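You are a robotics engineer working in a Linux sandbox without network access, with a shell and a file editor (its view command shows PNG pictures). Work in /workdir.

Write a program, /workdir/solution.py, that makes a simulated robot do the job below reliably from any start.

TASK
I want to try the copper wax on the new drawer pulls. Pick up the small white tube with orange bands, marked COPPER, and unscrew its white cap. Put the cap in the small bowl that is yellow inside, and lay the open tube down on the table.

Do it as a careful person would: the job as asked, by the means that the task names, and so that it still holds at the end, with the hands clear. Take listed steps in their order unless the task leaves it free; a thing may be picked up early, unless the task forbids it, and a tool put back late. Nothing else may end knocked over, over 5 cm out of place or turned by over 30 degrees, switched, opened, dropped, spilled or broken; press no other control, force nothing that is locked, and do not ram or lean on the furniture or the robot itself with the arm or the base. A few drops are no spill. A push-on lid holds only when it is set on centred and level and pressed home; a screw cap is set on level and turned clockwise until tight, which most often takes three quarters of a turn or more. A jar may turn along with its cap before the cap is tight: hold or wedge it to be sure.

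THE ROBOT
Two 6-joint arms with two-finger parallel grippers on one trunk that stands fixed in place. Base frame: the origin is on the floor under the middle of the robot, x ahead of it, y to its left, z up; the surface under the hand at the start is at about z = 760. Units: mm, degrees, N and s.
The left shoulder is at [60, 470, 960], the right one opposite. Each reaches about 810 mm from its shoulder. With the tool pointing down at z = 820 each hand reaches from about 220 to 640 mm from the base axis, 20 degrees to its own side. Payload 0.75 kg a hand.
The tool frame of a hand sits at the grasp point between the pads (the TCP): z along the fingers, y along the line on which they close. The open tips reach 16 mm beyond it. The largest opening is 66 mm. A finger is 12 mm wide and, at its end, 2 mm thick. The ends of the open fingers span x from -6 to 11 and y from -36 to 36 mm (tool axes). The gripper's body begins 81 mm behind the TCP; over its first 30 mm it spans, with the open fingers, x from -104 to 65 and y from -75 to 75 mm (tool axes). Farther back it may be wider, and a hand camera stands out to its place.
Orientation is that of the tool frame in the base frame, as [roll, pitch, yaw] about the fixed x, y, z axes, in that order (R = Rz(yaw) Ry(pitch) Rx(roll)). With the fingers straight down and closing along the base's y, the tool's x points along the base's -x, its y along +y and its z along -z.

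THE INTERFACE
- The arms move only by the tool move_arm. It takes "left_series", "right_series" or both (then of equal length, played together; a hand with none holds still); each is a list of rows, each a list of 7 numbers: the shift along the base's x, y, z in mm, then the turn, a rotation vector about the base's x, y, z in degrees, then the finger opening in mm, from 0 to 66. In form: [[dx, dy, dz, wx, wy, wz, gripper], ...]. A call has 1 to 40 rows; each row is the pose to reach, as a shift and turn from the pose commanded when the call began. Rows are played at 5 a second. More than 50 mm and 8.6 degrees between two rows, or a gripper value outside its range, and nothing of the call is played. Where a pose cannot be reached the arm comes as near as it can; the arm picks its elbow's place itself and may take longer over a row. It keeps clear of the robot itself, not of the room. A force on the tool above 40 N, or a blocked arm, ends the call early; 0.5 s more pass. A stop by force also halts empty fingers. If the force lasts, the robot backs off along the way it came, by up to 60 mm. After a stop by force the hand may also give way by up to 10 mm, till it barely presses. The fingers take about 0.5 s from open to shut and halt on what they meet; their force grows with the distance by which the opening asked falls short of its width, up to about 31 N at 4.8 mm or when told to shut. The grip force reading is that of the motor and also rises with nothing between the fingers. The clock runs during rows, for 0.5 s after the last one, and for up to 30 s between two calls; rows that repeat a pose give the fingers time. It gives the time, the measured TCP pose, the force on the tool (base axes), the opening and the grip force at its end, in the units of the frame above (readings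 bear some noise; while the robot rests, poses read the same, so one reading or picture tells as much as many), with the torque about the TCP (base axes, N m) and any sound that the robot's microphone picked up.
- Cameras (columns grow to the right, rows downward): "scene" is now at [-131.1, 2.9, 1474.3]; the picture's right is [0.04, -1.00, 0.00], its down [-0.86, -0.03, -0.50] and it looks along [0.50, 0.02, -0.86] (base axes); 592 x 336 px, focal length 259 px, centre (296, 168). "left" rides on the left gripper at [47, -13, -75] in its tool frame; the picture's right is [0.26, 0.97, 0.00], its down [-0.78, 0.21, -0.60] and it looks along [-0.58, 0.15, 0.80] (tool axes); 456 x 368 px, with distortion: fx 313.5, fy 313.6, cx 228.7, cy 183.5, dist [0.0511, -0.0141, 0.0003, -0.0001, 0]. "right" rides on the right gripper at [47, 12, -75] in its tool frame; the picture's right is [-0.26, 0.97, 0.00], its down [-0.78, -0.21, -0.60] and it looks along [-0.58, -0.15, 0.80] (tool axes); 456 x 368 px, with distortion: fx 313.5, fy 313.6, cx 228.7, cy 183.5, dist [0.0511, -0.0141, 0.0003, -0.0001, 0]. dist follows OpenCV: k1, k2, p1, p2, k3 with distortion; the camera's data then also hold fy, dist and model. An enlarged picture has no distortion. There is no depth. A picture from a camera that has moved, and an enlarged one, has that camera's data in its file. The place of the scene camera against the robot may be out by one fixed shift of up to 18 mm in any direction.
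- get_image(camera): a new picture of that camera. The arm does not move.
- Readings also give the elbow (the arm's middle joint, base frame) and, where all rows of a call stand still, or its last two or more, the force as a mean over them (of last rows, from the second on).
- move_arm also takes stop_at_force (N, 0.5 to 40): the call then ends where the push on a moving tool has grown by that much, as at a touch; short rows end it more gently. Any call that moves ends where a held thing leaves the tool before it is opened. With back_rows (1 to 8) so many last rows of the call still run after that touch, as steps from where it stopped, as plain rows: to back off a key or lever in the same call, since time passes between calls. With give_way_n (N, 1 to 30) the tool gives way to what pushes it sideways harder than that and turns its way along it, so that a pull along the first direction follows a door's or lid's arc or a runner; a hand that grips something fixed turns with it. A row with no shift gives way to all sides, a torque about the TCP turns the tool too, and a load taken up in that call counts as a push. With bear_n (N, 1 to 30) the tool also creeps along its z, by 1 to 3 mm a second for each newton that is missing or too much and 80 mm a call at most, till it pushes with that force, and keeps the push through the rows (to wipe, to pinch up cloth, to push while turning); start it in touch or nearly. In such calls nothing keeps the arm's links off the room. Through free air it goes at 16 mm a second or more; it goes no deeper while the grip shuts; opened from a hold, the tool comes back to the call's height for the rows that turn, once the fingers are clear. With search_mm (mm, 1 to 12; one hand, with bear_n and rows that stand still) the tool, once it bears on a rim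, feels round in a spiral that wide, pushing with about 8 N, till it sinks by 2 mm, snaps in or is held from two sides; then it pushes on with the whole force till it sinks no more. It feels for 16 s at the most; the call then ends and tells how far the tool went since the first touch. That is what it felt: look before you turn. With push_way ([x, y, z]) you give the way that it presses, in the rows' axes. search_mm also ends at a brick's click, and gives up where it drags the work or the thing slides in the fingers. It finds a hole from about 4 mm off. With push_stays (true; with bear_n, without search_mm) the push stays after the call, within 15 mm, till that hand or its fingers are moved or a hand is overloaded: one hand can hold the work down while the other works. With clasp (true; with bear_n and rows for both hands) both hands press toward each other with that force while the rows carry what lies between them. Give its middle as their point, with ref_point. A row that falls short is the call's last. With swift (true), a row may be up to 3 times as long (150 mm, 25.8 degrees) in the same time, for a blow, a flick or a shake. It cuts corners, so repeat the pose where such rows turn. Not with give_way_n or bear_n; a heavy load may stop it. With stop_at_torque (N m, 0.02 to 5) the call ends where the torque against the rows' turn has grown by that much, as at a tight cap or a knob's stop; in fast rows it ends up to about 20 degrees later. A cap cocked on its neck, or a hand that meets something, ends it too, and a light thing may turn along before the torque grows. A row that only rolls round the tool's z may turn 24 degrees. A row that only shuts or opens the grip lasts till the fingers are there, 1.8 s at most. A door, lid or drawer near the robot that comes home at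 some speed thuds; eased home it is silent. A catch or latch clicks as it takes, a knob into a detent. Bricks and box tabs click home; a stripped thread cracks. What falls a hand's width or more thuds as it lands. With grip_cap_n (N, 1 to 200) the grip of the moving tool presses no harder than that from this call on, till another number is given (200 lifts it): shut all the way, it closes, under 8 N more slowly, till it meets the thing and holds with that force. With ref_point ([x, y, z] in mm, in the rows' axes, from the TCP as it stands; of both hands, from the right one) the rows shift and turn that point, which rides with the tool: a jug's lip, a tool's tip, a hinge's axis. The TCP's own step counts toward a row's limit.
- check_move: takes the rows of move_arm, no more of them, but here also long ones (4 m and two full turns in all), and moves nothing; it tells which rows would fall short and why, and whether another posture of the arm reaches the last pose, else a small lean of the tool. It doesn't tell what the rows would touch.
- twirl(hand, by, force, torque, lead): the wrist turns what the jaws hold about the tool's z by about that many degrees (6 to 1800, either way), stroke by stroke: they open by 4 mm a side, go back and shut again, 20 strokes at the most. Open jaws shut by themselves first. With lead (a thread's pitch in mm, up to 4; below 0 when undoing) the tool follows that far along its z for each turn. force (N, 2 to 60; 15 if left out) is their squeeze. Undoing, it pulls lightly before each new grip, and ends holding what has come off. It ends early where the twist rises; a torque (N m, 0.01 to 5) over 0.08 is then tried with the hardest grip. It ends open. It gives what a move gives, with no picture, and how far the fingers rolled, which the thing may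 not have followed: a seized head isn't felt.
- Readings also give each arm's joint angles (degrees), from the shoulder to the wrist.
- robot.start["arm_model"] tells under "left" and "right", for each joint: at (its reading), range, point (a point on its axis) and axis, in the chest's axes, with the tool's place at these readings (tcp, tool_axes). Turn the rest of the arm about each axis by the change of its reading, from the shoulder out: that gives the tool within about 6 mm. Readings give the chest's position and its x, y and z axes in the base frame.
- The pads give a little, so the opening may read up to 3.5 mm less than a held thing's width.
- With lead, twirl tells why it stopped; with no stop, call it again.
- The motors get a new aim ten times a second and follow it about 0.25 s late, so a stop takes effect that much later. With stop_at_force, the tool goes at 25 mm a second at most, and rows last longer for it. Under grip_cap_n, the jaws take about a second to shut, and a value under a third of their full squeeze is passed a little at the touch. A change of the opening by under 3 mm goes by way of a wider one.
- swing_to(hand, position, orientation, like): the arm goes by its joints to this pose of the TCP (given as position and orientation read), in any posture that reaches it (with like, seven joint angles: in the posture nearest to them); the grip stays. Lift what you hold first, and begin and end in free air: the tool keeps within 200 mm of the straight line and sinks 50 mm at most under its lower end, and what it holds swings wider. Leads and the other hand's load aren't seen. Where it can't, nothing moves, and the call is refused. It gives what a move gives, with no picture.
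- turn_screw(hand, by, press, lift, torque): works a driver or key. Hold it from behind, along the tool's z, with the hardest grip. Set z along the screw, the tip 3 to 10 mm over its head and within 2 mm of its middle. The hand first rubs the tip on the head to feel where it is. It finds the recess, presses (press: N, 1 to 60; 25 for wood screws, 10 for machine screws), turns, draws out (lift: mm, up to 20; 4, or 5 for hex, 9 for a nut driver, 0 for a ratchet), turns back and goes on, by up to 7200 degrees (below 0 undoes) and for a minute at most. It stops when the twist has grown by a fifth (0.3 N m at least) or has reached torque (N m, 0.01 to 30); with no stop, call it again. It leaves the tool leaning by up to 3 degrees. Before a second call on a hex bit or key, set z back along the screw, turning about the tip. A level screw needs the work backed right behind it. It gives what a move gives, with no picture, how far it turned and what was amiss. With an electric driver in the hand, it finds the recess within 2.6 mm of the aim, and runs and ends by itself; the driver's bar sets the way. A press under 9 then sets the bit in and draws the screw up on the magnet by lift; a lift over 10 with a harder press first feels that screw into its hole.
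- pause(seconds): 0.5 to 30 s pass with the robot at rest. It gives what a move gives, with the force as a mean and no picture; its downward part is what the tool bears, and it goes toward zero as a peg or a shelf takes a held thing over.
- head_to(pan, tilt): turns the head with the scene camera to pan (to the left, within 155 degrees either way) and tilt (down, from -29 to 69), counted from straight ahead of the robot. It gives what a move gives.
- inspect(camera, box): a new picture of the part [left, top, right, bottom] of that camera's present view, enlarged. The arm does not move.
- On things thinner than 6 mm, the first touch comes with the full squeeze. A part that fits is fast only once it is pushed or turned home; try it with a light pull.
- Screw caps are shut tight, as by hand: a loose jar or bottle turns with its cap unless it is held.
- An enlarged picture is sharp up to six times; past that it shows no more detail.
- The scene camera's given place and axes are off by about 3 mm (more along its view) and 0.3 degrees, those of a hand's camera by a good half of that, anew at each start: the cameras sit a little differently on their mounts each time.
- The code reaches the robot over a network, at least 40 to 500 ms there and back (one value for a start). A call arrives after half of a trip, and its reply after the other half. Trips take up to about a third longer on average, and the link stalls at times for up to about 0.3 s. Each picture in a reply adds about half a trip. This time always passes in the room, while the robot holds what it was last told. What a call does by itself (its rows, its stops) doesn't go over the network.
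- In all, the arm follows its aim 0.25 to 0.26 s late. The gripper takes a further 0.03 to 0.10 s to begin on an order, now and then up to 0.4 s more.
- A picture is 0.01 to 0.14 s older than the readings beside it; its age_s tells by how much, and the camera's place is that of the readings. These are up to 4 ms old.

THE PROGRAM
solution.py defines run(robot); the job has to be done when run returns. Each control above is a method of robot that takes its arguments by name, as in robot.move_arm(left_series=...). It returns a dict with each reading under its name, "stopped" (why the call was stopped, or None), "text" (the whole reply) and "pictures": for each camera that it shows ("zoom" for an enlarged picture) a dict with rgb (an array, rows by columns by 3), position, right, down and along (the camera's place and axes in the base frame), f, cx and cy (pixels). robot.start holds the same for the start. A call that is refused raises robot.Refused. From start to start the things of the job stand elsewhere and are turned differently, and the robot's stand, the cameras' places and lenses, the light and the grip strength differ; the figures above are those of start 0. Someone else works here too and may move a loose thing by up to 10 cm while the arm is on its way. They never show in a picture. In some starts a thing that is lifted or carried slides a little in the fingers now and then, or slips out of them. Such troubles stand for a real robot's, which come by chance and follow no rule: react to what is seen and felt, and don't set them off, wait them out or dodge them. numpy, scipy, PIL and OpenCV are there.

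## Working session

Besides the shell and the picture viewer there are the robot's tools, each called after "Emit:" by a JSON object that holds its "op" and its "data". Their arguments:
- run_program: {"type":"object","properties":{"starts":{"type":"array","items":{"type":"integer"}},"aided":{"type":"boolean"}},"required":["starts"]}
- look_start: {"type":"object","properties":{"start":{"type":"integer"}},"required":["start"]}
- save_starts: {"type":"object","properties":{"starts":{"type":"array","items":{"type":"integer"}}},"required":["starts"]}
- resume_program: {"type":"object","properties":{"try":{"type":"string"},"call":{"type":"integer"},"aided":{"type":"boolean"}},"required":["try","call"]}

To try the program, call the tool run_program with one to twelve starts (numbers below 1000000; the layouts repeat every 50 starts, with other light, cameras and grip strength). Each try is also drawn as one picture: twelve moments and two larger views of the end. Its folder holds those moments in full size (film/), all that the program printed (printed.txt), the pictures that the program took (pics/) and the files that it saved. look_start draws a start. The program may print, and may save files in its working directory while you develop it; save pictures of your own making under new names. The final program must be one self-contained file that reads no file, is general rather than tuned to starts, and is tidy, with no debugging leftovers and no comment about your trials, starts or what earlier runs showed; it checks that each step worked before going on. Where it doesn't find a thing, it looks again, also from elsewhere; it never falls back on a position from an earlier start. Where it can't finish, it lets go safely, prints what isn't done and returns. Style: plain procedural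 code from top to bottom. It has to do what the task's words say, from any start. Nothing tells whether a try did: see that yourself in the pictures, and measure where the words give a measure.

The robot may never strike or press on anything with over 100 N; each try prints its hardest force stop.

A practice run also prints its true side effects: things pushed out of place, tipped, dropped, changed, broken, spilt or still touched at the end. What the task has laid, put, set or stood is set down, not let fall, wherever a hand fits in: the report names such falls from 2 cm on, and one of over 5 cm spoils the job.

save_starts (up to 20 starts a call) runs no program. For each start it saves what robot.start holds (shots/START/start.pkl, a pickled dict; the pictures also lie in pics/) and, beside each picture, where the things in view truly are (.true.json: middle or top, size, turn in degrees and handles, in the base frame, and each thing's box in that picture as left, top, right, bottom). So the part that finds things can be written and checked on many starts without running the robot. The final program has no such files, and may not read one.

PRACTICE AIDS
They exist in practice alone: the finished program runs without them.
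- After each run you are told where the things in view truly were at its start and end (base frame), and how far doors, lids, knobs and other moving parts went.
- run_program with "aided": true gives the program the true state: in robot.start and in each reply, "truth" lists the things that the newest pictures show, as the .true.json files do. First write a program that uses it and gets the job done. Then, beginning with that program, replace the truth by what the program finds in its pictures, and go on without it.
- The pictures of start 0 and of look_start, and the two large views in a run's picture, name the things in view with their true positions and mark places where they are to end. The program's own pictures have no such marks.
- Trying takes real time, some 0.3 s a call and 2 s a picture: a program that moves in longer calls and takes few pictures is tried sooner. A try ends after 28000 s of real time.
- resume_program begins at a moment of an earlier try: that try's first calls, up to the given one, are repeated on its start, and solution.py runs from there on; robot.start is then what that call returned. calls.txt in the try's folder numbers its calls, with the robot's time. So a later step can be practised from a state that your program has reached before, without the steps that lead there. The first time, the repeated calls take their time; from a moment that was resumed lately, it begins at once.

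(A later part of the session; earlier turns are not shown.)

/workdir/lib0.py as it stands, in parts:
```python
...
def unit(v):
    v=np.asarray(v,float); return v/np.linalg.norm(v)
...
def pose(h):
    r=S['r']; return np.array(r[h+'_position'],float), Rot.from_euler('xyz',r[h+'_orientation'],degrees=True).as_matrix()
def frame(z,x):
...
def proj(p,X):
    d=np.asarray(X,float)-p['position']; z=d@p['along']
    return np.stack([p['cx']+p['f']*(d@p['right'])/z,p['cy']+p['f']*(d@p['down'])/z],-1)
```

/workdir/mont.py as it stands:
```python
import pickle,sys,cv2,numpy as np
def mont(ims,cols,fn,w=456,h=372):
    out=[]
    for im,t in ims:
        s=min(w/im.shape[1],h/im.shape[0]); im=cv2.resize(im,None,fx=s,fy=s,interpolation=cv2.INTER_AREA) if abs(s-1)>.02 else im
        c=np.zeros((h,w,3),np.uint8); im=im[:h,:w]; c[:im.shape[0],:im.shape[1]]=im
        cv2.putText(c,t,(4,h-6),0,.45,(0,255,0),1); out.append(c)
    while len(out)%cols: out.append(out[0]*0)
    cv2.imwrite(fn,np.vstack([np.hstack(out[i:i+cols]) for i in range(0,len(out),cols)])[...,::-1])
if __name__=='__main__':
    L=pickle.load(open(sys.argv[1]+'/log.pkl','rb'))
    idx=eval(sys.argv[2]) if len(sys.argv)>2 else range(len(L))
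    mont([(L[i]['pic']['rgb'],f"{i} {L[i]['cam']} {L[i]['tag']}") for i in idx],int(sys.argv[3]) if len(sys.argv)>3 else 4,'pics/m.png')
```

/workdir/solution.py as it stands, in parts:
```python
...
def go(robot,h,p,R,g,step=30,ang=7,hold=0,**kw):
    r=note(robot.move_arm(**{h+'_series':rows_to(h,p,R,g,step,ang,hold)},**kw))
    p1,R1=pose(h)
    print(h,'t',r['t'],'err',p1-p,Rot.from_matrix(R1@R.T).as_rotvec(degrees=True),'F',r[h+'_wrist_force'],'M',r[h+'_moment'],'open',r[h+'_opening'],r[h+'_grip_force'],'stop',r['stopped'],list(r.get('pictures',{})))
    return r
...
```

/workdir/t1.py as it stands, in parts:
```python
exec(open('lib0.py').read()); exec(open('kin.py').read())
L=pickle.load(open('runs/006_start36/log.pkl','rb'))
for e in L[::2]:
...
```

View /workdir/pics/m.png

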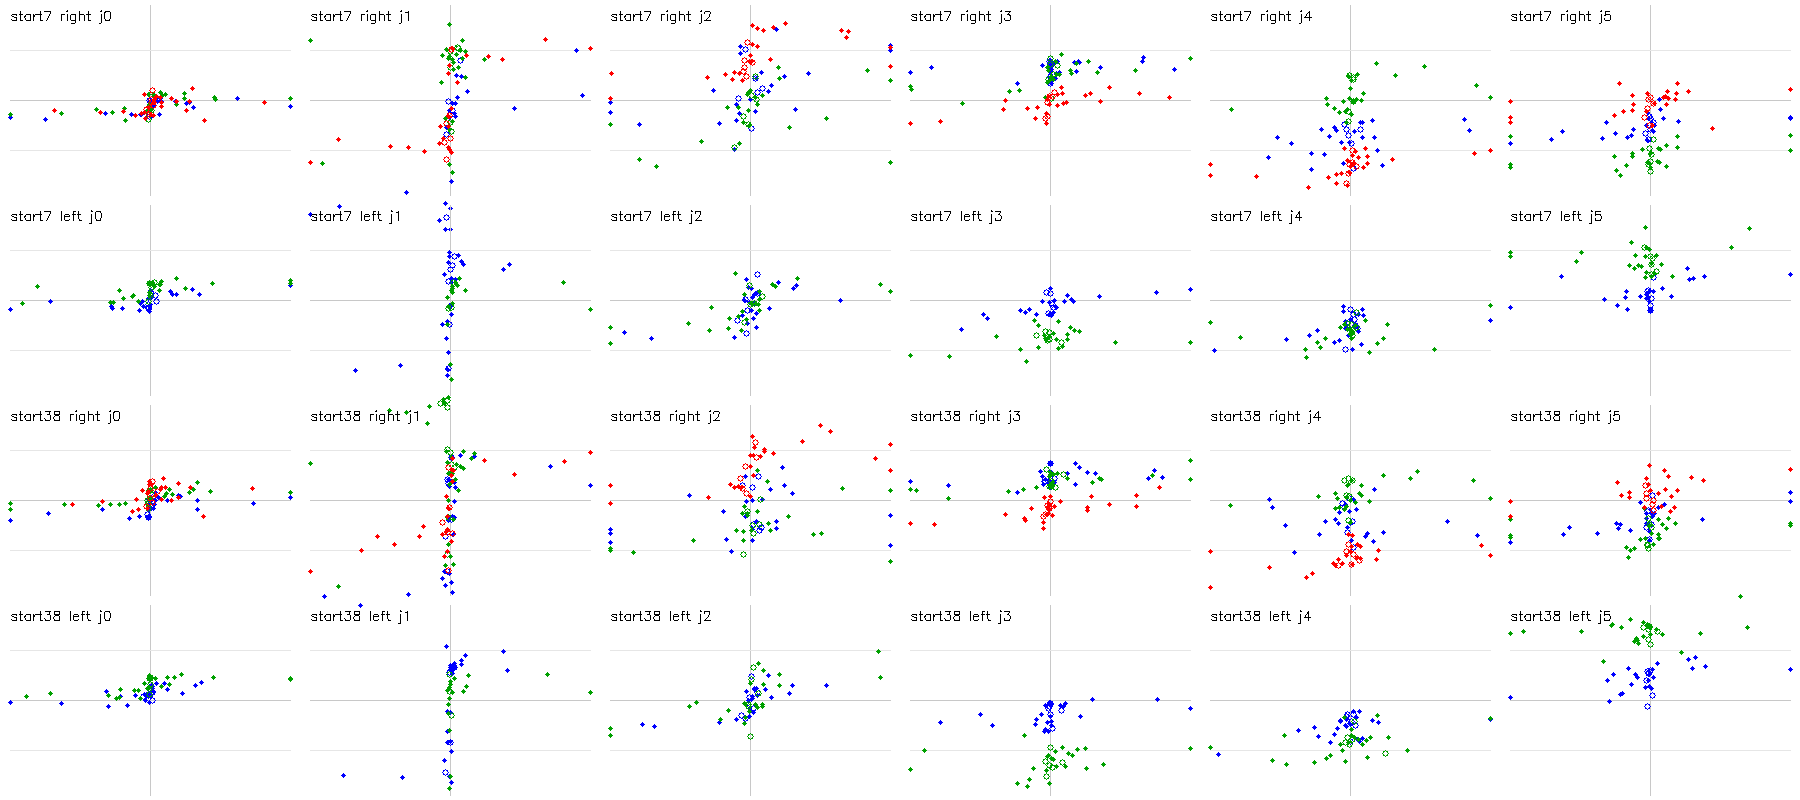

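```bash
cd /workdir; cat > fit0.py <<'E'
from scipy.optimize import least_squares
from scipy.ndimage import map_coordinates, gaussian_filter
ANG=np.linspace(0,2*np.pi,48,endpoint=False)
DIM=dict(x0=-39.,x1=-35.,x2=18.,x3=25.,x4=29.,c0=30.5,c1=44.5,w0=14.,w1=14.,w2=10.,r3=9.5,r4=5.,rc0=7.5,rc1=7.3,t1=.6,t2=8.8)
def ring(x,a,b): return np.column_stack([np.full(len(ANG),x),a*np.cos(ANG),b*np.sin(ANG)])
def model(D):
    body=np.vstack([ring(D['x0'],D['w0'],.5),ring(D['x1'],D['w1'],D['t1']),ring(D['x2'],D['w2'],D['t2']),ring(D['x3'],D['r3'],D['r3'])])
    cap=np.vstack([ring(D['c0'],D['rc0'],D['rc0']),ring(D['c1'],D['rc1'],D['rc1'])])
    return np.vstack([body,cap])
def samples(pic,V,p,R,gap=5):
    W=V@R.T+p; U=proj(pic,W); n=len(ANG); out=[]
    parts=[np.arange(4*n),np.arange(4*n,6*n)]
    hulls=[i[cv2.convexHull(U[i].astype(np.float32),returnPoints=False)[:,0]] for i in parts]
    for k,hl in enumerate(hulls):
        other=U[hulls[1-k]].astype(np.float32); mid=U[hl].mean(0); carry=0
        for a,b in zip(hl,np.roll(hl,-1)):
            e=U[b]-U[a]; L=np.linalg.norm(e); nn=np.array([e[1],-e[0]])/L; nn*=np.sign(nn@(U[a]-mid))
            for s in np.arange(carry,L,gap):
                if cv2.pointPolygonTest(other,tuple(map(float,U[a]+e*s/L)),True)<-4 and not(k==0 and a//n==3 and b//n==3): out.append((a,b,s/L,*nn,k))
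            carry=(carry-L)%gap
    ax=proj(pic,np.array([p+R[:,0],p])); ax=ax[0]-ax[1]
    for rg,sg in((1,1),(2,-1),(3,1)):
        carry=0
        for i in range(n):
            a,b=rg*n+i,rg*n+(i+1)%n
            nrm=unit(np.cross(W[b]-W[a],W[2*n+i]-W[n+i]))
            if nrm@unit(pic['position']-W[a])<.3: continue
            e=U[b]-U[a]; L=np.linalg.norm(e); nn=np.array([e[1],-e[0]])/L; nn*=np.sign(nn@ax)*sg
            for s in np.arange(carry,L,gap): out.append((a,b,s/L,*nn,2))
            carry=(carry-L)%gap
    o=np.array(out); return o[:,0].astype(int),o[:,1].astype(int),o[:,2:3],o[:,3:5],o[:,5].astype(int)
def chans(pic):
    im=gaussian_filter(pic['rgb'].astype(float),(.7,.7,0)); return im[...,0],im[...,0]-im[...,2]
def edges(pic,ch,u,nn,kind,rng):
    s=np.arange(-rng-1,rng+1.01,.5); P=u[:,None]+nn[:,None]*s[None,:,None]-.5
    v=np.where((kind==2)[:,None],*[map_coordinates(c,[P[...,1],P[...,0]],order=1,mode='constant',cval=np.nan) for c in ch[::-1]])
    g=np.nan_to_num(v[:,:-2]-v[:,2:]); s=s[1:-1]
    k=np.clip(g.argmax(1),1,len(s)-2); i=np.arange(len(k)); a,b,c=g[i,k-1],g[i,k],g[i,k+1]
    off=s[k]+.5*np.clip((a-c)/(2*(a-2*b+c)-1e-9),-1,1)
    return u+nn*off[:,None],b>12
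E
cat > t3.py <<'E'
exec(open('lib0.py').read()); exec(open('kin.py').read()); exec(open('fit0.py').read())
from mont import mont
L=pickle.load(open('runs/006_start36/log.pkl','rb'))
# rough hand-marked points: two crimp corners, centre of shoulder band
ax=unit([-np.cos(.122),np.cos(.122),np.sqrt(2)*np.sin(.122)]); R0=np.column_stack([ax,unit([-1,-1,0]),np.cross(ax,unit([-1,-1,0]))]); p0=np.array([412,-73,767.])
use=[0,2,4,5,6,7,10,11]; P={}
def init(pic):
    im=pic['rgb'].astype(int); m=((im[...,0]>170)&(im[...,0]-im[...,2]>-20)|(im[...,0]-im[...,2]>70)).astype(np.float32)
    U=proj(pic,model(DIM)@R0.T+p0); t=np.zeros(m.shape,np.uint8); best=None
    pad=150; big=np.zeros((m.shape[0]+2*pad,m.shape[1]+2*pad),np.uint8); cv2.fillConvexPoly(big,cv2.convexHull((U+pad).astype(np.int32)),1)
    sc=cv2.matchTemplate(big.astype(np.float32),m-.3,cv2.TM_CCORR); y,x=np.unravel_index(sc.argmax(),sc.shape)
    z=(p0-pic['position'])@pic['along']; return p0+((pad-x)*pic['right']+(pad-y)*pic['down'])*z/pic['f']
for i in use: P[i]=np.r_[init(L[i]['pic']),0,0,0]
keys=[k for k in DIM if k not in('x4','r4','x0','c1')]
D=dict(DIM)
def PR(x): return x[:3],Rot.from_rotvec(x[3:],degrees=True).as_matrix()@R0
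for it,rng in enumerate([25,15,10,6,6,4,3,3,3]):
    M={}
    for i in use:
        pic=L[i]['pic']; V=model(D); p,R=PR(P[i]); a,b,t,nn,kind=samples(pic,V,p,R)
        u=proj(pic,(V[a]*(1-t)+V[b]*t)@R.T+p); e,ok=edges(pic,chans(pic),u,nn,kind,rng if i else min(rng,6)); M[i]=(a[ok],b[ok],t[ok],nn[ok],e[ok],kind[ok])
    def res(x):
        Dd=dict(D); Dd.update(zip(keys,x[:len(keys)])); V=model(Dd); r=[(x[:len(keys)]-[DIM[k] for k in keys])*(.3 if it>2 else 10)]
        for n,i in enumerate(use):
            xx=x[len(keys)+6*n:][:6]; p,R=PR(xx); a,b,t,nn,e,_=M[i]
            r+= [((proj(L[i]['pic'],(V[a]*(1-t)+V[b]*t)@R.T+p)-e)*nn).sum(1),xx[3:]/(5 if it>2 else 1)]
        return np.concatenate(r)
    o=least_squares(res,np.r_[[D[k] for k in keys],*[P[i] for i in use]],loss='cauchy',f_scale=max(.5,rng/6),max_nfev=15)
    D.update(zip(keys,o.x[:len(keys)])); P={i:o.x[len(keys)+6*n:][:6] for n,i in enumerate(use)}
print({k:round(float(v),2) for k,v in D.items()},np.median(abs(o.fun)))
ims=[]
for i in use:
    pic=L[i]['pic']; im=pic['rgb'].copy(); V=model(D); p,R=PR(P[i]); a,b,t,nn,e,kind=M[i]; print(i,L[i]['tag'],p-p0,P[i][3:],np.linalg.norm(p-pic['position'])/np.linalg.norm(p0-pic['position']))
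    for u in proj(pic,(V[a]*(1-t)+V[b]*t)@R.T+p): cv2.circle(im,(int(u[0]),int(u[1])),1,(0,255,0),-1)
    ims.append((im,str(i)))
mont(ims,4,'pics/m.png')
E
python3 t3.py
```

```text
{'x0': -39.0, 'x1': -34.05, 'x2': 20.41, 'x3': 26.95, 'x4': 29.0, 'c0': 31.33, 'c1': 44.5, 'w0': 14.56, 'w1': 14.42, 'w2': 9.92, 'r3': 9.15, 'r4': 5.0, 'rc0': 7.56, 'rc1': 7.58, 't1': 0.83, 't2': 9.34} 0.19691734551052495
0 tube [-5.87 13.07  7.05] [ 5.73 -4.53  0.08] 0.9884126658598452
2 z870 [1.16 2.55 3.08] [ 6.19 -5.83  2.55] 0.9823457929487039
4 z820 [-0.45  1.55  2.22] [ 6.43 -6.05  2.62] 0.9815673784030061
5 z820 [-0.41  1.48  1.99] [ 6.58 -6.26  2.6 ] 0.9833723296950629
6 z800 [-1.11  1.08  2.02] [ 6.41 -6.1   2.6 ] 0.9803516478820593
7 z800 [-1.97  1.51 -0.33] [ 6.69 -0.22  2.42] 0.9977258804984336
10 az90 [-1.59  2.55  2.79] [ 6.45 -6.41  2.65] 0.9777863927306005
11 az180 [0.49 1.58 1.48] [ 6.71 -5.44  2.79] 0.988856407208786
```

View /workdir/pics/m.png

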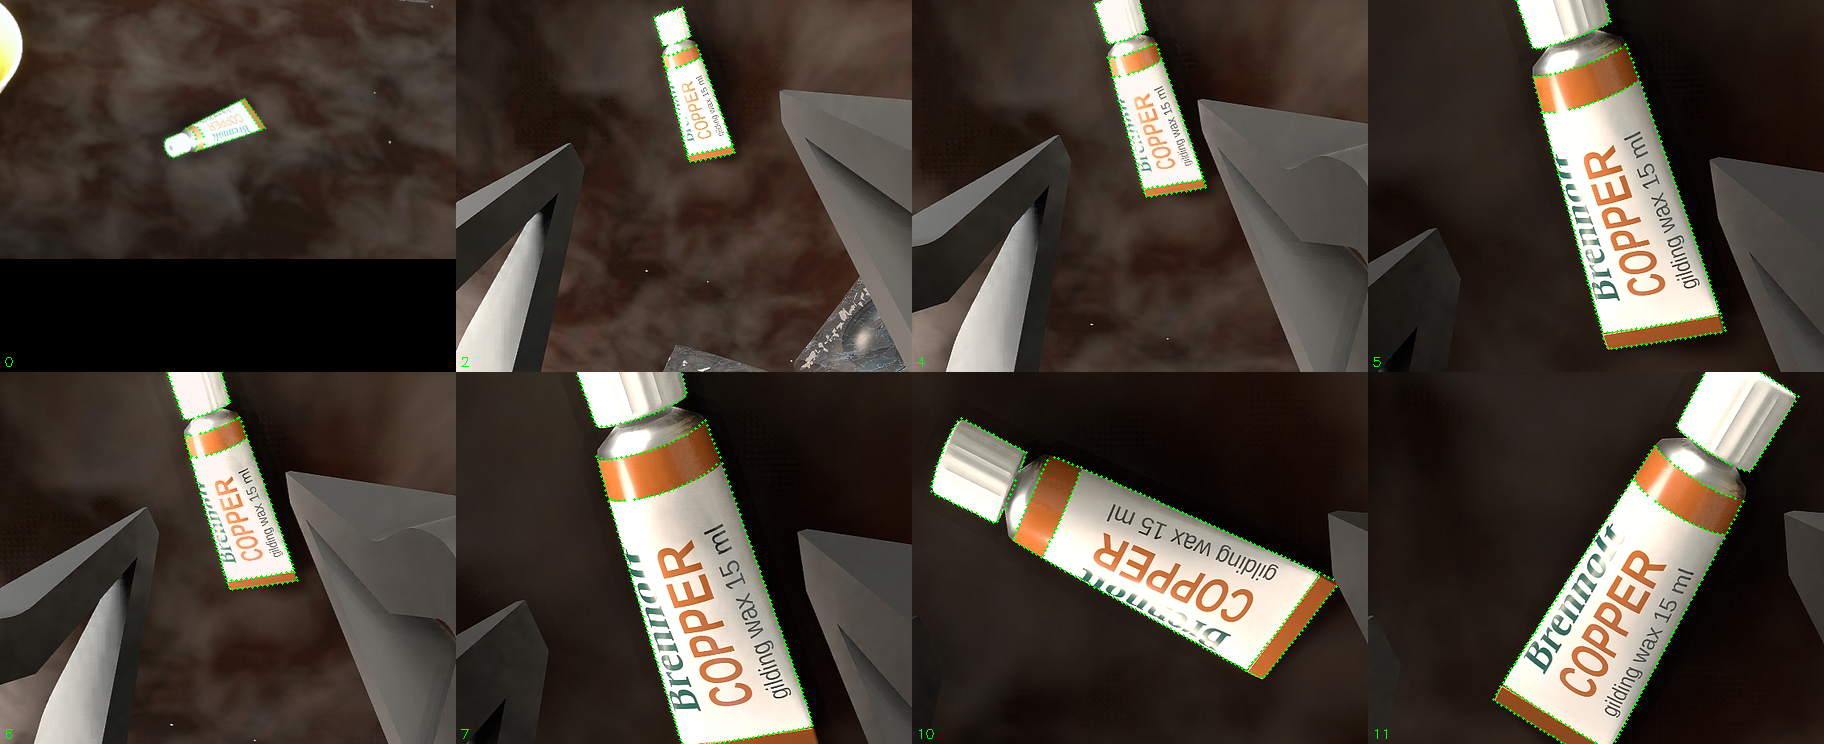

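```bash
mkdir -p /workdir/src; cd /workdir
cat > src/a_arm.py <<'E'
import cv2
import numpy as np
from scipy.ndimage import gaussian_filter, map_coordinates
from scipy.optimize import least_squares
from scipy.spatial.transform import Rotation

UP = np.array([0.0, 0.0, 1.0])
TABLE = 760.0

# The arms: shoulders, link lengths, joint limits and the play that friction leaves in each joint.
SHOULDER = {"left": np.array([60.0, 470.0, 960.0]), "right": np.array([60.0, -470.0, 960.0])}
MIRROR = {"left": -1.0, "right": 1.0}
UPPER_ARM, FOREARM, WRIST_TO_TCP, ELBOW_OFFSET = 305.9, 300.0, 200.0, 11.3
TOOL_ON_WRIST = np.array([[0.0, 0.0, 1.0], [0.0, 1.0, 0.0], [-1.0, 0.0, 0.0]])
REACH = 592.0
JOINT_LOW = np.array([-170.0, -60.0, 5.0, -165.0, 8.0, -168.0])
JOINT_HIGH = np.array([170.0, 67.0, 170.0, 165.0, 122.0, 168.0])
PLAY = np.array([0.1, 1.2, 0.3, 0.12, 0.15, 0.15])
TIP = 16.0

readings = {}
opening = {"left": 66.0, "right": 66.0}
slack = {"left": np.zeros(6), "right": np.zeros(6)}


class Trouble(Exception):
    """A step did not work."""


# ---------------------------------------------------------------- geometry

def unit(v):
    return np.asarray(v, float) / np.linalg.norm(v)


def level(v):
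    return unit([v[0], v[1], 0.0])


def turn(axis, degrees):
    return Rotation.from_rotvec(unit(axis) * degrees, degrees=True).as_matrix()


def turn_between(first, second):
    return Rotation.from_matrix(second @ first.T).as_rotvec(degrees=True)


def angle_between(a, b):
    return np.degrees(np.arccos(np.clip(unit(a) @ unit(b), -1, 1)))


def frame(z, x):
    """Axes with this z, and with x as near to the given one as can be."""
    z = unit(z)
    x = unit(x - z * np.dot(x, z))
    return np.column_stack([x, np.cross(z, x), z])


def euler(order, angles):
    return Rotation.from_euler(order, angles, degrees=True).as_matrix()


def forward(hand, q):
    side = MIRROR[hand]
    forearm = euler("ZY", [side * q[0], q[1] + q[2] - 90])
    elbow = SHOULDER[hand] + euler("ZY", [side * q[0], q[1] + ELBOW_OFFSET])[:, 2] * UPPER_ARM
    axes = forearm @ euler("XYX", [side * q[3], q[4], side * q[5]]) @ TOOL_ON_WRIST
    return elbow + forearm[:, 0] * FOREARM + axes[:, 2] * WRIST_TO_TCP, axes


def inverse(hand, place, axes):
    side = MIRROR[hand]
    wrist = place - axes[:, 2] * WRIST_TO_TCP - SHOULDER[hand]
    bend = np.arccos(np.clip((wrist @ wrist - UPPER_ARM ** 2 - FOREARM ** 2) / (2 * UPPER_ARM * FOREARM), -1, 1))
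    lean = np.arctan2(np.hypot(*wrist[:2]), wrist[2]) - np.arctan2(FOREARM * np.sin(bend), UPPER_ARM + FOREARM * np.cos(bend))
    pan, lean, bend = np.degrees([np.arctan2(wrist[1], wrist[0]), lean, bend])
    in_forearm = euler("ZY", [pan, lean + bend - 90]).T @ axes @ TOOL_ON_WRIST.T
    twist, pitch, roll = Rotation.from_matrix(in_forearm).as_euler("XYX", degrees=True)
    return np.array([side * pan, lean - ELBOW_OFFSET, bend + ELBOW_OFFSET, side * twist, pitch, side * roll])


def reachable(hand, place, axes, margin=0.0):
    q = inverse(hand, place, axes)
    stretch = np.linalg.norm(place - axes[:, 2] * WRIST_TO_TCP - SHOULDER[hand])
    return stretch < REACH - margin and np.all(q > JOINT_LOW) and np.all(q < JOINT_HIGH)


# ---------------------------------------------------------------- moving

def pose(hand):
    return np.array(readings[hand + "_position"], float), euler("xyz", readings[hand + "_orientation"])


def joints(hand):
    return inverse(hand, *pose(hand))


def play(robot, hand, path, **options):
    """Play a list of joint postures; the first stands for the one commanded now."""
    before = joints(hand)
    start, start_axes = forward(hand, path[0])
    rows = []
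    for q in path[1:]:
        place, axes = forward(hand, q)
        rows.append([*map(float, place - start), *map(float, turn_between(start_axes, axes)), float(opening[hand])])
    reply = robot.move_arm(**{hand + "_series": rows}, **options)
    readings.update(reply)
    slack[hand] = np.clip(slack[hand] + path[-1] - path[0] - joints(hand) + before, -PLAY, PLAY)
    return reply["stopped"]


def move_joints(robot, hand, goal, step=25.0):
    """Go straight in joint space, aiming beyond the goal by what friction holds back. Returns why it stopped."""
    for _ in range(10):
        now = joints(hand)
        first = now + slack[hand]
        way = np.clip((goal - now) / 0.06, -1, 1)
        last = goal + np.where(np.abs(way) < 1, slack[hand], PLAY * way)
        fine = [forward(hand, q) for q in np.linspace(first, last, 9)]
        shift = max(np.linalg.norm(b[0] - a[0]) for a, b in zip(fine, fine[1:]))
        swing = max(np.linalg.norm(turn_between(a[1], b[1])) for a, b in zip(fine, fine[1:]))
        count = int(np.ceil(8 * max(shift / step, swing / 6.0, 0.2)))
        path = list(np.linspace(first, last, count + 1))
        if count <= 24:
            return play(robot, hand, path + path[-1:] * 2)
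        stopped = play(robot, hand, path[:25])
        if stopped:
            return stopped


def move(robot, hand, place, axes, within=None, step=25.0):
    """Go to a pose; with `within`, correct until the reading is that near."""
    if not reachable(hand, place, axes, margin=-9):
        raise Trouble("the %s hand cannot reach %s" % (hand, np.round(place)))
    for _ in range(5):
        stopped = move_joints(robot, hand, inverse(hand, place, axes), step)
        if stopped:
            raise Trouble("the %s hand was stopped: %s" % (hand, stopped))
        if within is None or np.linalg.norm(pose(hand)[0] - place) < within:
            return


def shift(robot, hand, by, **options):
    place, axes = pose(hand)
    move(robot, hand, place + by, axes, **options)


def set_fingers(robot, hand, width, force=None):
    """Open or shut the fingers in place; returns the opening that they come to."""
    opening[hand] = width
    options = {} if force is None else {"grip_cap_n": force}
    play(robot, hand, [joints(hand)] * 5, **options)
    return readings[hand + "_opening"]

E
cat > src/b_see.py <<'E'

# ---------------------------------------------------------------- shapes

RING = 36


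def ring(x, width, height):
    angles = np.linspace(0, 2 * np.pi, RING, endpoint=False)
    return np.column_stack([np.full(RING, x), width * np.cos(angles), height * np.sin(angles)])


# A shape is a list of convex parts, each made of rings round its own x axis.
# The tube's x runs from the flat crimp to the cap; its rings are the edges of the two orange bands.
CAP_BASE, CAP_END = 31.3, 44.5
BODY = np.vstack([ring(-39.0, 14.5, 0.5), ring(-34.0, 14.4, 0.8), ring(20.4, 9.9, 9.3), ring(27.0, 9.2, 9.2)])
CAP = np.vstack([ring(CAP_BASE, 7.55, 7.55), ring(CAP_END, 7.55, 7.55)])
NECK = np.vstack([ring(CAP_BASE, 4.0, 4.0), ring(39.0, 4.0, 4.0)])
SHUT_TUBE = {"parts": [BODY, CAP], "banded": True}
OPEN_TUBE = {"parts": [BODY, NECK], "banded": True}
OUTLINE, END_PART, BAND = 0, 1, 2


# ---------------------------------------------------------------- seeing

def project(picture, points):
    offset = np.asarray(points, float) - picture["position"]
    depth = np.maximum(offset @ picture["along"], 1.0)
    return np.stack([picture["cx"] + picture["f"] * (offset @ picture["right"]) / depth,
                     picture["cy"] + picture["f"] * (offset @ picture["down"]) / depth], -1)


def sight_line(picture, pixel):
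    return (picture["along"] + picture["right"] * (pixel[0] - picture["cx"]) / picture["f"]
            + picture["down"] * (pixel[1] - picture["cy"]) / picture["f"])


def on_plane(picture, pixel, height):
    way = sight_line(picture, pixel)
    return picture["position"] + way * (height - picture["position"][2]) / way[2]


def channels(picture, blur):
    """Brightness (in which white and orange both stand out from the table) and orangeness."""
    rgb = gaussian_filter(picture["rgb"].astype(np.float32), (blur, blur, 0))
    return rgb[..., 0], rgb[..., 0] - rgb[..., 2]


def visible_edges(picture, shape, place, axes, spacing):
    """Points on the edges that the shape would show: in its own frame, with the way to the dark side and their kind."""
    pixels = [project(picture, part @ axes.T + place) for part in shape["parts"]]
    hulls = [cv2.convexHull(p.astype(np.float32), returnPoints=False)[:, 0] for p in pixels]
    edges = []
    for k, (part, p, hull) in enumerate(zip(shape["parts"], pixels, hulls)):
        for a, b in zip(hull, np.roll(hull, -1)):
            joint_ring = len(hulls) > 1 and a // RING == b // RING == (3, 0)[k]
            if not joint_ring:
                edges.append((part[a], part[b], p[a], p[b], p[a] - p.mean(0), k))
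    if shape["banded"]:
        eye = axes.T @ (picture["position"] - place)
        forwards = project(picture, place + axes[:, 0]) - project(picture, place)
        for index, sign in ((1, 1), (2, -1)):
            for i in range(RING):
                a, b = index * RING + i, index * RING + (i + 1) % RING
                if unit(np.cross(BODY[b] - BODY[a], BODY[2 * RING + i] - BODY[RING + i])) @ unit(eye - BODY[a]) > 0.2:
                    edges.append((BODY[a], BODY[b], pixels[0][a], pixels[0][b], sign * forwards, BAND))
    points, normals, kinds, along = [], [], [], 0.0
    for start, end, u, v, outwards, kind in edges:
        length = np.linalg.norm(v - u) + 1e-9
        normal = np.array([v[1] - u[1], u[0] - v[0]]) / length
        others = [p[hull].astype(np.float32) for k, (p, hull) in enumerate(zip(pixels, hulls)) if k not in (kind, kind - BAND)]
        for share in np.arange(along, length, spacing) / length:
            pixel = tuple(map(float, u + (v - u) * share))
            if all(cv2.pointPolygonTest(other, pixel, True) < -3 for other in others):
                points.append(start + (end - start) * share)
                normals.append(normal * np.sign(normal @ outwards))
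                kinds.append(kind)
        along = (along - length) % spacing
    return np.array(points), np.array(normals), np.array(kinds)


def match_shape(picture, shape, guesses, radius):
    """Slide each guessed pose across the picture, by up to `radius` mm; return the best (score, place, axes) of each."""
    size = np.ptp(project(picture, np.vstack(shape["parts"]) @ guesses[0][1].T + guesses[0][0]), axis=0).max()
    scale = min(1.0, 70.0 / size)
    slopes = []
    for channel in channels(picture, 1.0 / scale):
        small = cv2.resize(channel, None, fx=scale, fy=scale, interpolation=cv2.INTER_AREA)
        down, right = np.gradient(small)
        strength = np.hypot(right, down) + 8.0
        slopes += [-right / strength, -down / strength]
    pad = 60
    slopes = cv2.copyMakeBorder(np.dstack(slopes).astype(np.float32), pad, pad, pad, pad, cv2.BORDER_CONSTANT)
    found = []
    for place, axes in guesses:
        points, normals, kinds = visible_edges(picture, shape, place, axes, 2.0 / scale)
        pixels = np.floor(project(picture, points @ axes.T + place) * scale).astype(int)
        corner = pixels.min(0)
        pixels -= corner
        if pixels.max() > 2 * pad:
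            continue
        template = np.zeros((pixels[:, 1].max() + 1, pixels[:, 0].max() + 1, 4), np.float32)
        for (u, v), normal, kind in zip(pixels, normals, kinds):
            template[v, u, 2 * (kind == BAND):][:2] += normal / len(kinds)
        scores = cv2.matchTemplate(slopes, template, cv2.TM_CCORR)
        mm = (place - picture["position"]) @ picture["along"] / picture["f"] / scale
        rows, columns = np.indices(scores.shape)
        right, down = (columns - pad - corner[0]) * mm, (rows - pad - corner[1]) * mm
        scores[np.hypot(right, down) > radius] = -1
        best = np.unravel_index(scores.argmax(), scores.shape)
        found.append((float(scores[best]), place + right[best] * picture["right"] + down[best] * picture["down"], axes))
    return sorted(found, key=lambda item: -item[0])


def find_edges(maps, pixels, normals, kinds, span):
    """The strongest bright-to-dark step across each expected edge: how far off it lies, and whether there is one."""
    steps = np.arange(-span - 1, span + 1.01, 0.5)
    probes = pixels[:, None] + normals[:, None] * steps[None, :, None] - 0.5
    bright, orange = (map_coordinates(m, [probes[..., 1], probes[..., 0]], order=1, cval=np.nan) for m in maps)
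    profile = np.where((kinds == BAND)[:, None], orange, bright)
    fall = np.nan_to_num(profile[:, :-2] - profile[:, 2:])
    peak = np.clip(fall.argmax(1), 1, fall.shape[1] - 2)
    before, at, after = (fall[np.arange(len(peak)), peak + k] for k in (-1, 0, 1))
    between = np.clip((before - after) / (2 * (before - 2 * at + after) - 1e-9), -1, 1)
    return steps[peak + 1] + 0.5 * between, at > 10


def fit_shape(picture, shape, place, axes, give_mm, give_degrees):
    """Refine a pose on the picture's edges. Returns place, axes and, for each kind of edge, the share that was seen."""
    maps = channels(picture, 0.8)
    size = np.ptp(project(picture, np.vstack(shape["parts"]) @ axes.T + place), axis=0).max()
    near = max(1.2, size / 150)
    change = np.zeros(6)

    def changed(x):
        return place + x[:3], Rotation.from_rotvec(x[3:], degrees=True).as_matrix() @ axes

    def pixels_at(x, points):
        return project(picture, points @ changed(x)[1].T + changed(x)[0])

    for span in np.ceil(near * np.array([6, 5, 4, 3, 2, 2])):
        points, normals, kinds = visible_edges(picture, shape, *changed(change), max(2.0, size / 70))
        pixels = pixels_at(change, points)
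        off, seen = find_edges(maps, pixels, normals, kinds, span)
        targets = pixels + normals * off[:, None]

        def misfit(x):
            miss = ((pixels_at(x, points) - targets) * normals).sum(1)[seen] / (span / 4)
            return np.concatenate([np.sign(miss) * np.sqrt(np.log1p(miss ** 2)), x[:3] / give_mm, x[3:] / give_degrees])

        change = least_squares(misfit, change, max_nfev=12).x
    good = seen & (np.abs(((pixels_at(change, points) - targets) * normals).sum(1)) < near)
    return (*changed(change), [good[kinds == k].mean() if np.any(kinds == k) else 0.0 for k in range(3)])


def locate(picture, shape, guesses, radius, give_mm=10.0, give_degrees=5.0):
    """The best fit near any of the guesses, as (place, axes, shares of the edges seen)."""
    fits = [fit_shape(picture, shape, place, axes, give_mm, give_degrees)
            for _, place, axes in match_shape(picture, shape, guesses, radius)[:3]]
    return max(fits, key=lambda fit: sum(fit[2]), default=(*guesses[0], [0.0, 0.0, 0.0]))


def hand_picture(robot, hand):
    return robot.inspect(camera=hand, box=[0, 0, 456, 368])["pictures"]["zoom"]

E
cat > src/dev.py <<'E'

# ================= development hooks
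import pickle, time
np.set_printoptions(precision=1, suppress=True, linewidth=170)
LOG=[]
def truth(r,name):
    for x in r.get('truth') or []:
        if x['name']==name: return x
_locate=locate
def locate(picture,shape,guesses,radius,*a,**k):
    t=time.time(); out=_locate(picture,shape,guesses,radius,*a,**k)
    name=[n for n,v in globals().items() if v is shape][0]
    LOG.append(dict(pic=picture,shape=name,guesses=guesses,radius=radius,a=a,k=k,out=out,t=readings.get('t'),read={k:v for k,v in readings.items() if k not in('pictures','text')}))
    print('  see',len(LOG)-1,name,out[0],'ax',np.round(out[1][:,0]*100),'d',out[0]-guesses[0][0],'q',np.round(np.array(out[2])*100),'%.1fs'%(time.time()-t))
    return out
def snap(robot,cam,box=None):
    p=robot.inspect(camera=cam,box=box)['pictures']['zoom'] if box else robot.get_image(camera=cam)['pictures'][cam]
    LOG.append(dict(pic=p,shape=None,t=readings.get('t'))); return p
_move=move
def move(robot,hand,place,axes,*a,**k):
    n=CALLS[0]
    try: _move(robot,hand,place,axes,*a,**k)
    finally:
        p,R=pose(hand); print('t%.0f'%readings['t'],hand,np.round(place),'err',p-place,turn_between(axes,R),'F',readings[hand+'_wrist_force'],'open',readings[hand+'_opening'],readings[hand+'_grip_force'],'calls',CALLS[0]-n)
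CALLS=[0]
_play=play
def play(robot,hand,path,**k):
    CALLS[0]+=1; s=_play(robot,hand,path,**k)
    ex=[l for l in readings['text'].split('\n') if not l.startswith(('t:','left_','right_','chest','head')) and 'joints allow' not in l]
    if ex or s: print('   !!',s,ex)
    return s
_run=run
def run(robot):
    try: _run(robot)
    finally: pickle.dump(LOG,open('log.pkl','wb'))
E
cat > view.py <<'E'
import sys,pickle
exec(open('src/a_arm.py').read()); exec(open('src/b_see.py').read())
from mont import mont
def draw(e,out=None):
    im=e['pic']['rgb'].copy()
    if e['shape']:
        p,R,q=(out or e['out'])[:3]; pts,n,k=visible_edges(e['pic'],globals()[e['shape']],p,R,5)
        if len(pts):
            for u,kk in zip(project(e['pic'],pts@R.T+p),k): cv2.circle(im,(int(u[0]),int(u[1])),1,[(0,255,0),(255,0,255),(0,0,255)][kk],-1)
        return im,f"{e['shape']} t{e['t']} {np.round(q,2)}"
    return im,f"t{e['t']}"
if __name__=='__main__':
    import glob
    L=pickle.load(open(glob.glob(f'runs/{sys.argv[1]}*')[0]+'/log.pkl','rb'))
    idx=eval(sys.argv[2]) if len(sys.argv)>2 else range(len(L))
    mont([(lambda a,b:(a,f'{i} '+b))(*draw(L[i])) for i in idx],int(sys.argv[3]) if len(sys.argv)>3 else 4,'pics/m.png')
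E
cat > exp.py <<'E'
def tube_axes(way,tilt=7.,roll=0.):
    x=level(way)*np.cos(np.radians(tilt))+UP*np.sin(np.radians(tilt)); y=unit(np.cross(UP,x))
    return turn(x,roll)@np.column_stack([x,y,np.cross(x,y)])
def run(robot):
    readings.update(robot.start)
    p=np.array(truth(robot.start,'copper wax tube')['centre']); A=tube_axes([-1,1,0])
    dn=frame(-UP,np.array([-1.,0,0]))
    move(robot,'left',np.array([300,300,1000.]),dn)
    opening['right']=44
    for h in (90,40,15,0):
        a=level(A[:,0]); R=frame(-UP+a*np.tan(np.radians(12)),a)
        tcp=p+A[:,0]*12-R[:,2]*9.5
        move(robot,'right',tcp+UP*h,R,within=4 if h>20 else 1.2)
        pic=hand_picture(robot,'right')
        p,A,q=locate(pic,SHUT_TUBE,[(p,turn(UP,d)@A) for d in (0,-6,6)],30)
    print('grip',set_fingers(robot,'right',0,200),readings['right_grip_force'])
    def inhand(p,A,shape=SHUT_TUBE):
        p,A,q=locate(hand_picture(robot,'right'),shape,[(p,A)],15); P,R=pose('right')
        print('   in hand',R.T@(p-P),R.T@A[:,0]*100,R.T@A[:,1]*100); return R.T@(p-P),R.T@A
    def world(h): P,R=pose('right'); return P+R@h[0],R@h[1]
    held=inhand(p,A)
    shift(robot,'right',UP*60); held=inhand(*world(held))
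    W=np.array([420,-70,870.]); ax=level(SHOULDER['left']-W)*np.cos(np.radians(55))+UP*np.sin(np.radians(55))
    T=np.column_stack([ax,unit(np.cross(UP,ax)),np.cross(ax,unit(np.cross(UP,ax)))])
    hx=held[1][:,0]; hy=unit([0,-1,0]+hx*hx[1]); 
    move(robot,'right',W,T@np.column_stack([hx,hy,np.cross(hx,hy)]).T)
    held=inhand(*world(held)); p,A=world(held); print(joints('right'))
    opening['left']=36
    for s in (60,35,18,0,0):
        R=frame(-A[:,0],UP); R=turn(R[:,2],-25)@R
        tcp=p+A[:,0]*(CAP_END-11+TIP+s)
        move(robot,'left',tcp,R,within=4 if s>20 else 1.); print(joints('left'))
        p,A,q=locate(hand_picture(robot,'left'),SHUT_TUBE,[(p,turn(R[:,0],d)@A) for d in (0,-6,6)],30)
    snap(robot,'right'); snap(robot,'scene',[250,50,410,150])
    print('grip',set_fingers(robot,'left',0,200),readings['left_grip_force'])
    snap(robot,'left'); held=inhand(*world(held))
    r=robot.twirl(hand='left',by=-720,force=25,lead=-1.5); readings.update(r); print(r['text'])
    snap(robot,'left'); snap(robot,'right')
    if r['left_opening']<17:
        shift(robot,'left',-pose('left')[1][:,2]*30,step=4)
        snap(robot,'left'); held=inhand(*world(held),OPEN_TUBE)
E
cat src/a_arm.py src/b_see.py exp.py src/dev.py > solution.py
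```

```text
(no output)
```

Emit:
{"op": "run_program", "data": {"starts": [7], "aided": true}}

```text
start 7: the program crashed; ended at 3 s after 1 calls; force stops 0; side effects: none; picture: runs/008_start7/film.png
truly, at the start (base frame, mm): copper wax tube middle [462.0, -23.0, 767.0], turned -135.0 degrees; small bowl middle [478.0, 282.0, 783.0], turned 119.0 degrees; tube cap middle [435.0, 3.0, 772.0], turned -135.0 degrees; empty sleeve middle [610.0, -278.0, 761.0]; pull sleeve middle [670.0, -93.0, 770.0]; wrapped cup pull middle [672.0, -104.0, 772.0], turned 100.0 degrees; wrapped cup pull middle [680.0, 93.0, 772.0], turned -110.0 degrees; pull sleeve middle [677.0, 82.0, 770.0]; cup pull middle [670.0, 218.0, 771.0], turned 10.0 degrees
truly, at the end (base frame, mm): copper wax tube middle [462.0, -23.0, 767.0], turned -135.0 degrees; small bowl middle [478.0, 282.0, 783.0], turned 119.0 degrees; tube cap middle [435.0, 3.0, 772.0], turned -135.0 degrees; empty sleeve middle [610.0, -278.0, 761.0]; pull sleeve middle [670.0, -93.0, 770.0]; wrapped cup pull middle [672.0, -104.0, 772.0], turned 100.0 degrees; pull sleeve middle [677.0, 82.0, 770.0]; wrapped cup pull middle [680.0, 93.0, 772.0], turned -110.0 degrees; cup pull middle [670.0, 218.0, 771.0], turned 10.0 degrees
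t3 left [ 300.  300. 1000.] err [ 0.6 -1.9  6.9] [-0.4 -0.1  0.1] F [10.2, -9.5, 4.2] open 66.0 0.1 calls 1
t3 right [455. -16. 868.] err [ -69.  -144.6  102.8] [ -5.  -10.8  45. ] F [3.2, 2.8, 2.6] open 66.3 0.0 calls 0
Traceback (most recent call last):
  File "solution.py", line 393, in run
    try: _run(robot)
         ~~~~^^^^^^^
  File "solution.py", line 331, in run
    move(robot,'right',tcp+UP*h,R,within=4 if h>20 else 1.2)
    ~~~~^^^^^^^^^^^^^^^^^^^^^^^^^^^^^^^^^^^^^^^^^^^^^^^^^^^^
  File "solution.py", line 381, in move
    try: _move(robot,hand,place,axes,*a,**k)
         ~~~~~^^^^^^^^^^^^^^^^^^^^^^^^^^^^^^
  File "solution.py", line 134, in move
    raise Trouble("the %s hand cannot reach %s" % (hand, np.round(place)))
<run_path>.Trouble: the right hand cannot reach [455. -16. 868.]
```

Emit:
{"op": "run_program", "data": {"starts": [36], "aided": true}}

```text
start 36: the program crashed; ended at 55 s after 28 calls; force stops 0; side effects: copper tube is still touched; picture: runs/009_start36/film.png
truly, at the start (base frame, mm): copper wax tube middle [412.0, -73.0, 767.0], turned -135.0 degrees; small bowl middle [401.0, 146.0, 783.0], turned -87.0 degrees; tube cap middle [385.0, -47.0, 772.0], turned -135.0 degrees; empty sleeve middle [560.0, -328.0, 761.0]; wrapped cup pull middle [622.0, -154.0, 772.0], turned 100.0 degrees; pull sleeve middle [620.0, -143.0, 770.0]; cup pull middle [619.0, 168.0, 771.0], turned 10.0 degrees; wrapped cup pull middle [630.0, 43.0, 772.0], turned -110.0 degrees; pull sleeve middle [627.0, 32.0, 770.0]; pull sleeve middle [733.0, -300.0, 770.0]; wrapped cup pull middle [744.0, -296.0, 772.0], turned -165.0 degrees
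truly, at the end (base frame, mm): copper wax tube middle [417.0, -67.0, 857.0], turned -155.0 degrees; small bowl middle [401.0, 146.0, 783.0], turned -87.0 degrees; tube cap middle [407.0, -48.0, 889.0], turned -155.0 degrees; pull sleeve middle [620.0, -143.0, 770.0]; pull sleeve middle [627.0, 32.0, 770.0]; wrapped cup pull middle [630.0, 43.0, 772.0], turned -110.0 degrees; empty sleeve middle [560.0, -328.0, 761.0]; cup pull middle [619.0, 168.0, 771.0], turned 10.0 degrees; pull sleeve middle [733.0, -300.0, 770.0]; cup pull middle [686.0, 259.0, 771.0], turned -168.0 degrees; machine screw middle [758.0, 192.0, 764.0], turned -142.0 degrees; machine screw middle [752.0, 195.0, 764.0], turned 37.0 degrees; screw bag middle [758.0, 192.0, 764.0]
] F [4.7, 1.8, 4.6] open 44.0 0.2 calls 1
  see 1 SHUT_TUBE [411.9 -70.8 769.4] ax [-75.  66.  12.] d [-1.4 -0.9 -0.9] q [100. 100.  95.] 0.6s
t23 right [404. -64. 795.] err [0.9 0.  0.5] [ 0.  -0.4  0.2] F [-8.0, -7.1, 3.5] open 44.0 0.1 calls 5
  see 2 SHUT_TUBE [411.2 -71.5 769. ] ax [-75.  66.  12.] d [-0.7 -0.7 -0.4] q [100. 100. 100.] 0.6s
t30 right [404. -65. 780.] err [ 1.1  0.4 -0. ] [ 0.  -0.1 -0.3] F [-1.0, -2.4, -8.2] open 44.0 0.0 calls 3
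  see 3 SHUT_TUBE [410.7 -71.9 769. ] ax [-75.  66.  12.] d [-0.4 -0.5 -0. ] q [100. 100. 100.] 0.5s
grip 19.9 32.9
  see 4 SHUT_TUBE [410.8 -71.9 769.7] ax [-75.  66.  12.] d [0.1 0.1 0.7] q [ 63. 100.  98.] 0.3s
   in hand [-11.8  -2.5   9.3] [99.6 -0.2  9. ] [ -1.6 -98.8  15.2]
t36 right [405. -64. 841.] err [ 1.9  1.8 -0.8] [-0.1  0.1 -0.4] F [10.4, 9.6, -5.7] open 19.9 33.0 calls 1
  see 5 SHUT_TUBE [412.1 -70.3 828.9] ax [-74.  66.  12.] d [-0.5 -0.1  0.1] q [ 63. 100.  98.] 0.2s
   in hand [-11.5  -2.9   9.3] [99.6 -0.2  8.9] [ -1.5 -98.9  14.6]
t40 right [420. -70. 870.] err [-0.9  1.6  1.1] [-0.9  0.4 -1.5] F [-7.6, -4.4, 3.3] open 19.9 33.2 calls 1
  see 6 SHUT_TUBE [415.3 -67.4 856.5] ax [-30.  50.  81.] d [ 0.   0.7 -0. ] q [ 71. 100.  98.] 0.2s
   in hand [-11.2  -2.5   9.9] [99.6  0.1  8.8] [ -1.3 -98.8  15.4]
[29.5 46.8 73.  61.8 77.8 63.5]
t54 left [383. -13. 946.] err [ 0.9 -1.7  2. ] [-0.2 -0.3  0.2] F [12.2, -14.9, -2.8] open 36.4 0.0 calls 4
[  55.6   25.1   83.6    3.3   35.6 -160.7]
  see 7 SHUT_TUBE [415.9 -52.5 864.4] ax [-16.  46.  87.] d [ 0.7 15.   7.9] q [ 82. 100.   0.] 0.8s
t54 left [403. -14. 938.] err [-18.9  -0.7   9.3] [-6.2 -3.  11.8] F [12.2, -14.9, -2.8] open 36.4 0.0 calls 0
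Traceback (most recent call last):
  File "solution.py", line 393, in run
    try: _run(robot)
         ~~~~^^^^^^^
  File "solution.py", line 350, in run
    move(robot,'left',tcp,R,within=4 if s>20 else 1.); print(joints('left'))
    ~~~~^^^^^^^^^^^^^^^^^^^^^^^^^^^^^^^^^^^^^^^^^^^^^
  File "solution.py", line 381, in move
    try: _move(robot,hand,place,axes,*a,**k)
         ~~~~~^^^^^^^^^^^^^^^^^^^^^^^^^^^^^^
  File "solution.py", line 134, in move
    raise Trouble("the %s hand cannot reach %s" % (hand, np.round(place)))
<run_path>.Trouble: the left hand cannot reach [403. -14. 938.]
```

```bash
cd /workdir; head -8 runs/009*/printed.txt; python3 view.py 009 "[0,3,6,7]"
```

```text
t3 left [ 300.  300. 1000.] err [0.2 0.2 6. ] [-0.6 -0.4 -0.1] F [10.8, -9.8, 4.3] open 65.8 0.0 calls 1
t10 right [405. -66. 868.] err [0.1 0.3 0.5] [ 0.1  0.1 -0. ] F [8.5, 8.6, -4.4] open 44.0 0.1 calls 3
  see 0 SHUT_TUBE [413.2 -69.9 770.3] ax [-75.  66.  12.] d [1.2 3.1 3.3] q [100. 100.  95.] 0.5s
t13 right [406. -63. 821.] err [-1.4 -1.5  0.9] [-0.2  0.3 -0.2] F [4.7, 1.8, 4.6] open 44.0 0.2 calls 1
  see 1 SHUT_TUBE [411.9 -70.8 769.4] ax [-75.  66.  12.] d [-1.4 -0.9 -0.9] q [100. 100.  95.] 0.6s
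t23 right [404. -64. 795.] err [0.9 0.  0.5] [ 0.  -0.4  0.2] F [-8.0, -7.1, 3.5] open 44.0 0.1 calls 5
  see 2 SHUT_TUBE [411.2 -71.5 769. ] ax [-75.  66.  12.] d [-0.7 -0.7 -0.4] q [100. 100. 100.] 0.6s
t30 right [404. -65. 780.] err [ 1.1  0.4 -0. ] [ 0.  -0.1 -0.3] F [-1.0, -2.4, -8.2] open 44.0 0.0 calls 3
```

View /workdir/pics/m.png

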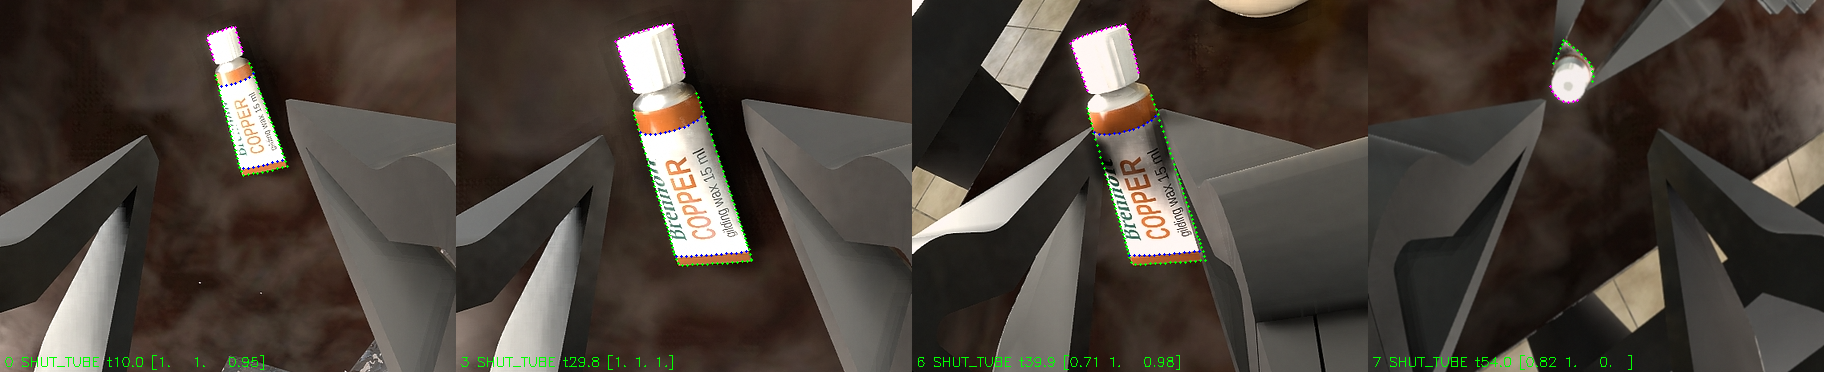

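```bash
cd /workdir; python3 -c "
import pickle,cv2,numpy as np
L=pickle.load(open('runs/009_start36/log.pkl','rb'))
a=cv2.resize(L[7]['pic']['rgb'][0:140,130:290],None,fx=3,fy=3,interpolation=cv2.INTER_CUBIC)[...,::-1]
f=cv2.imread('runs/009_start36/film.png')[600:1000]
cv2.imwrite('pics/m.png',np.hstack([a[:400],f]))
"
```

```text
(no output)
```

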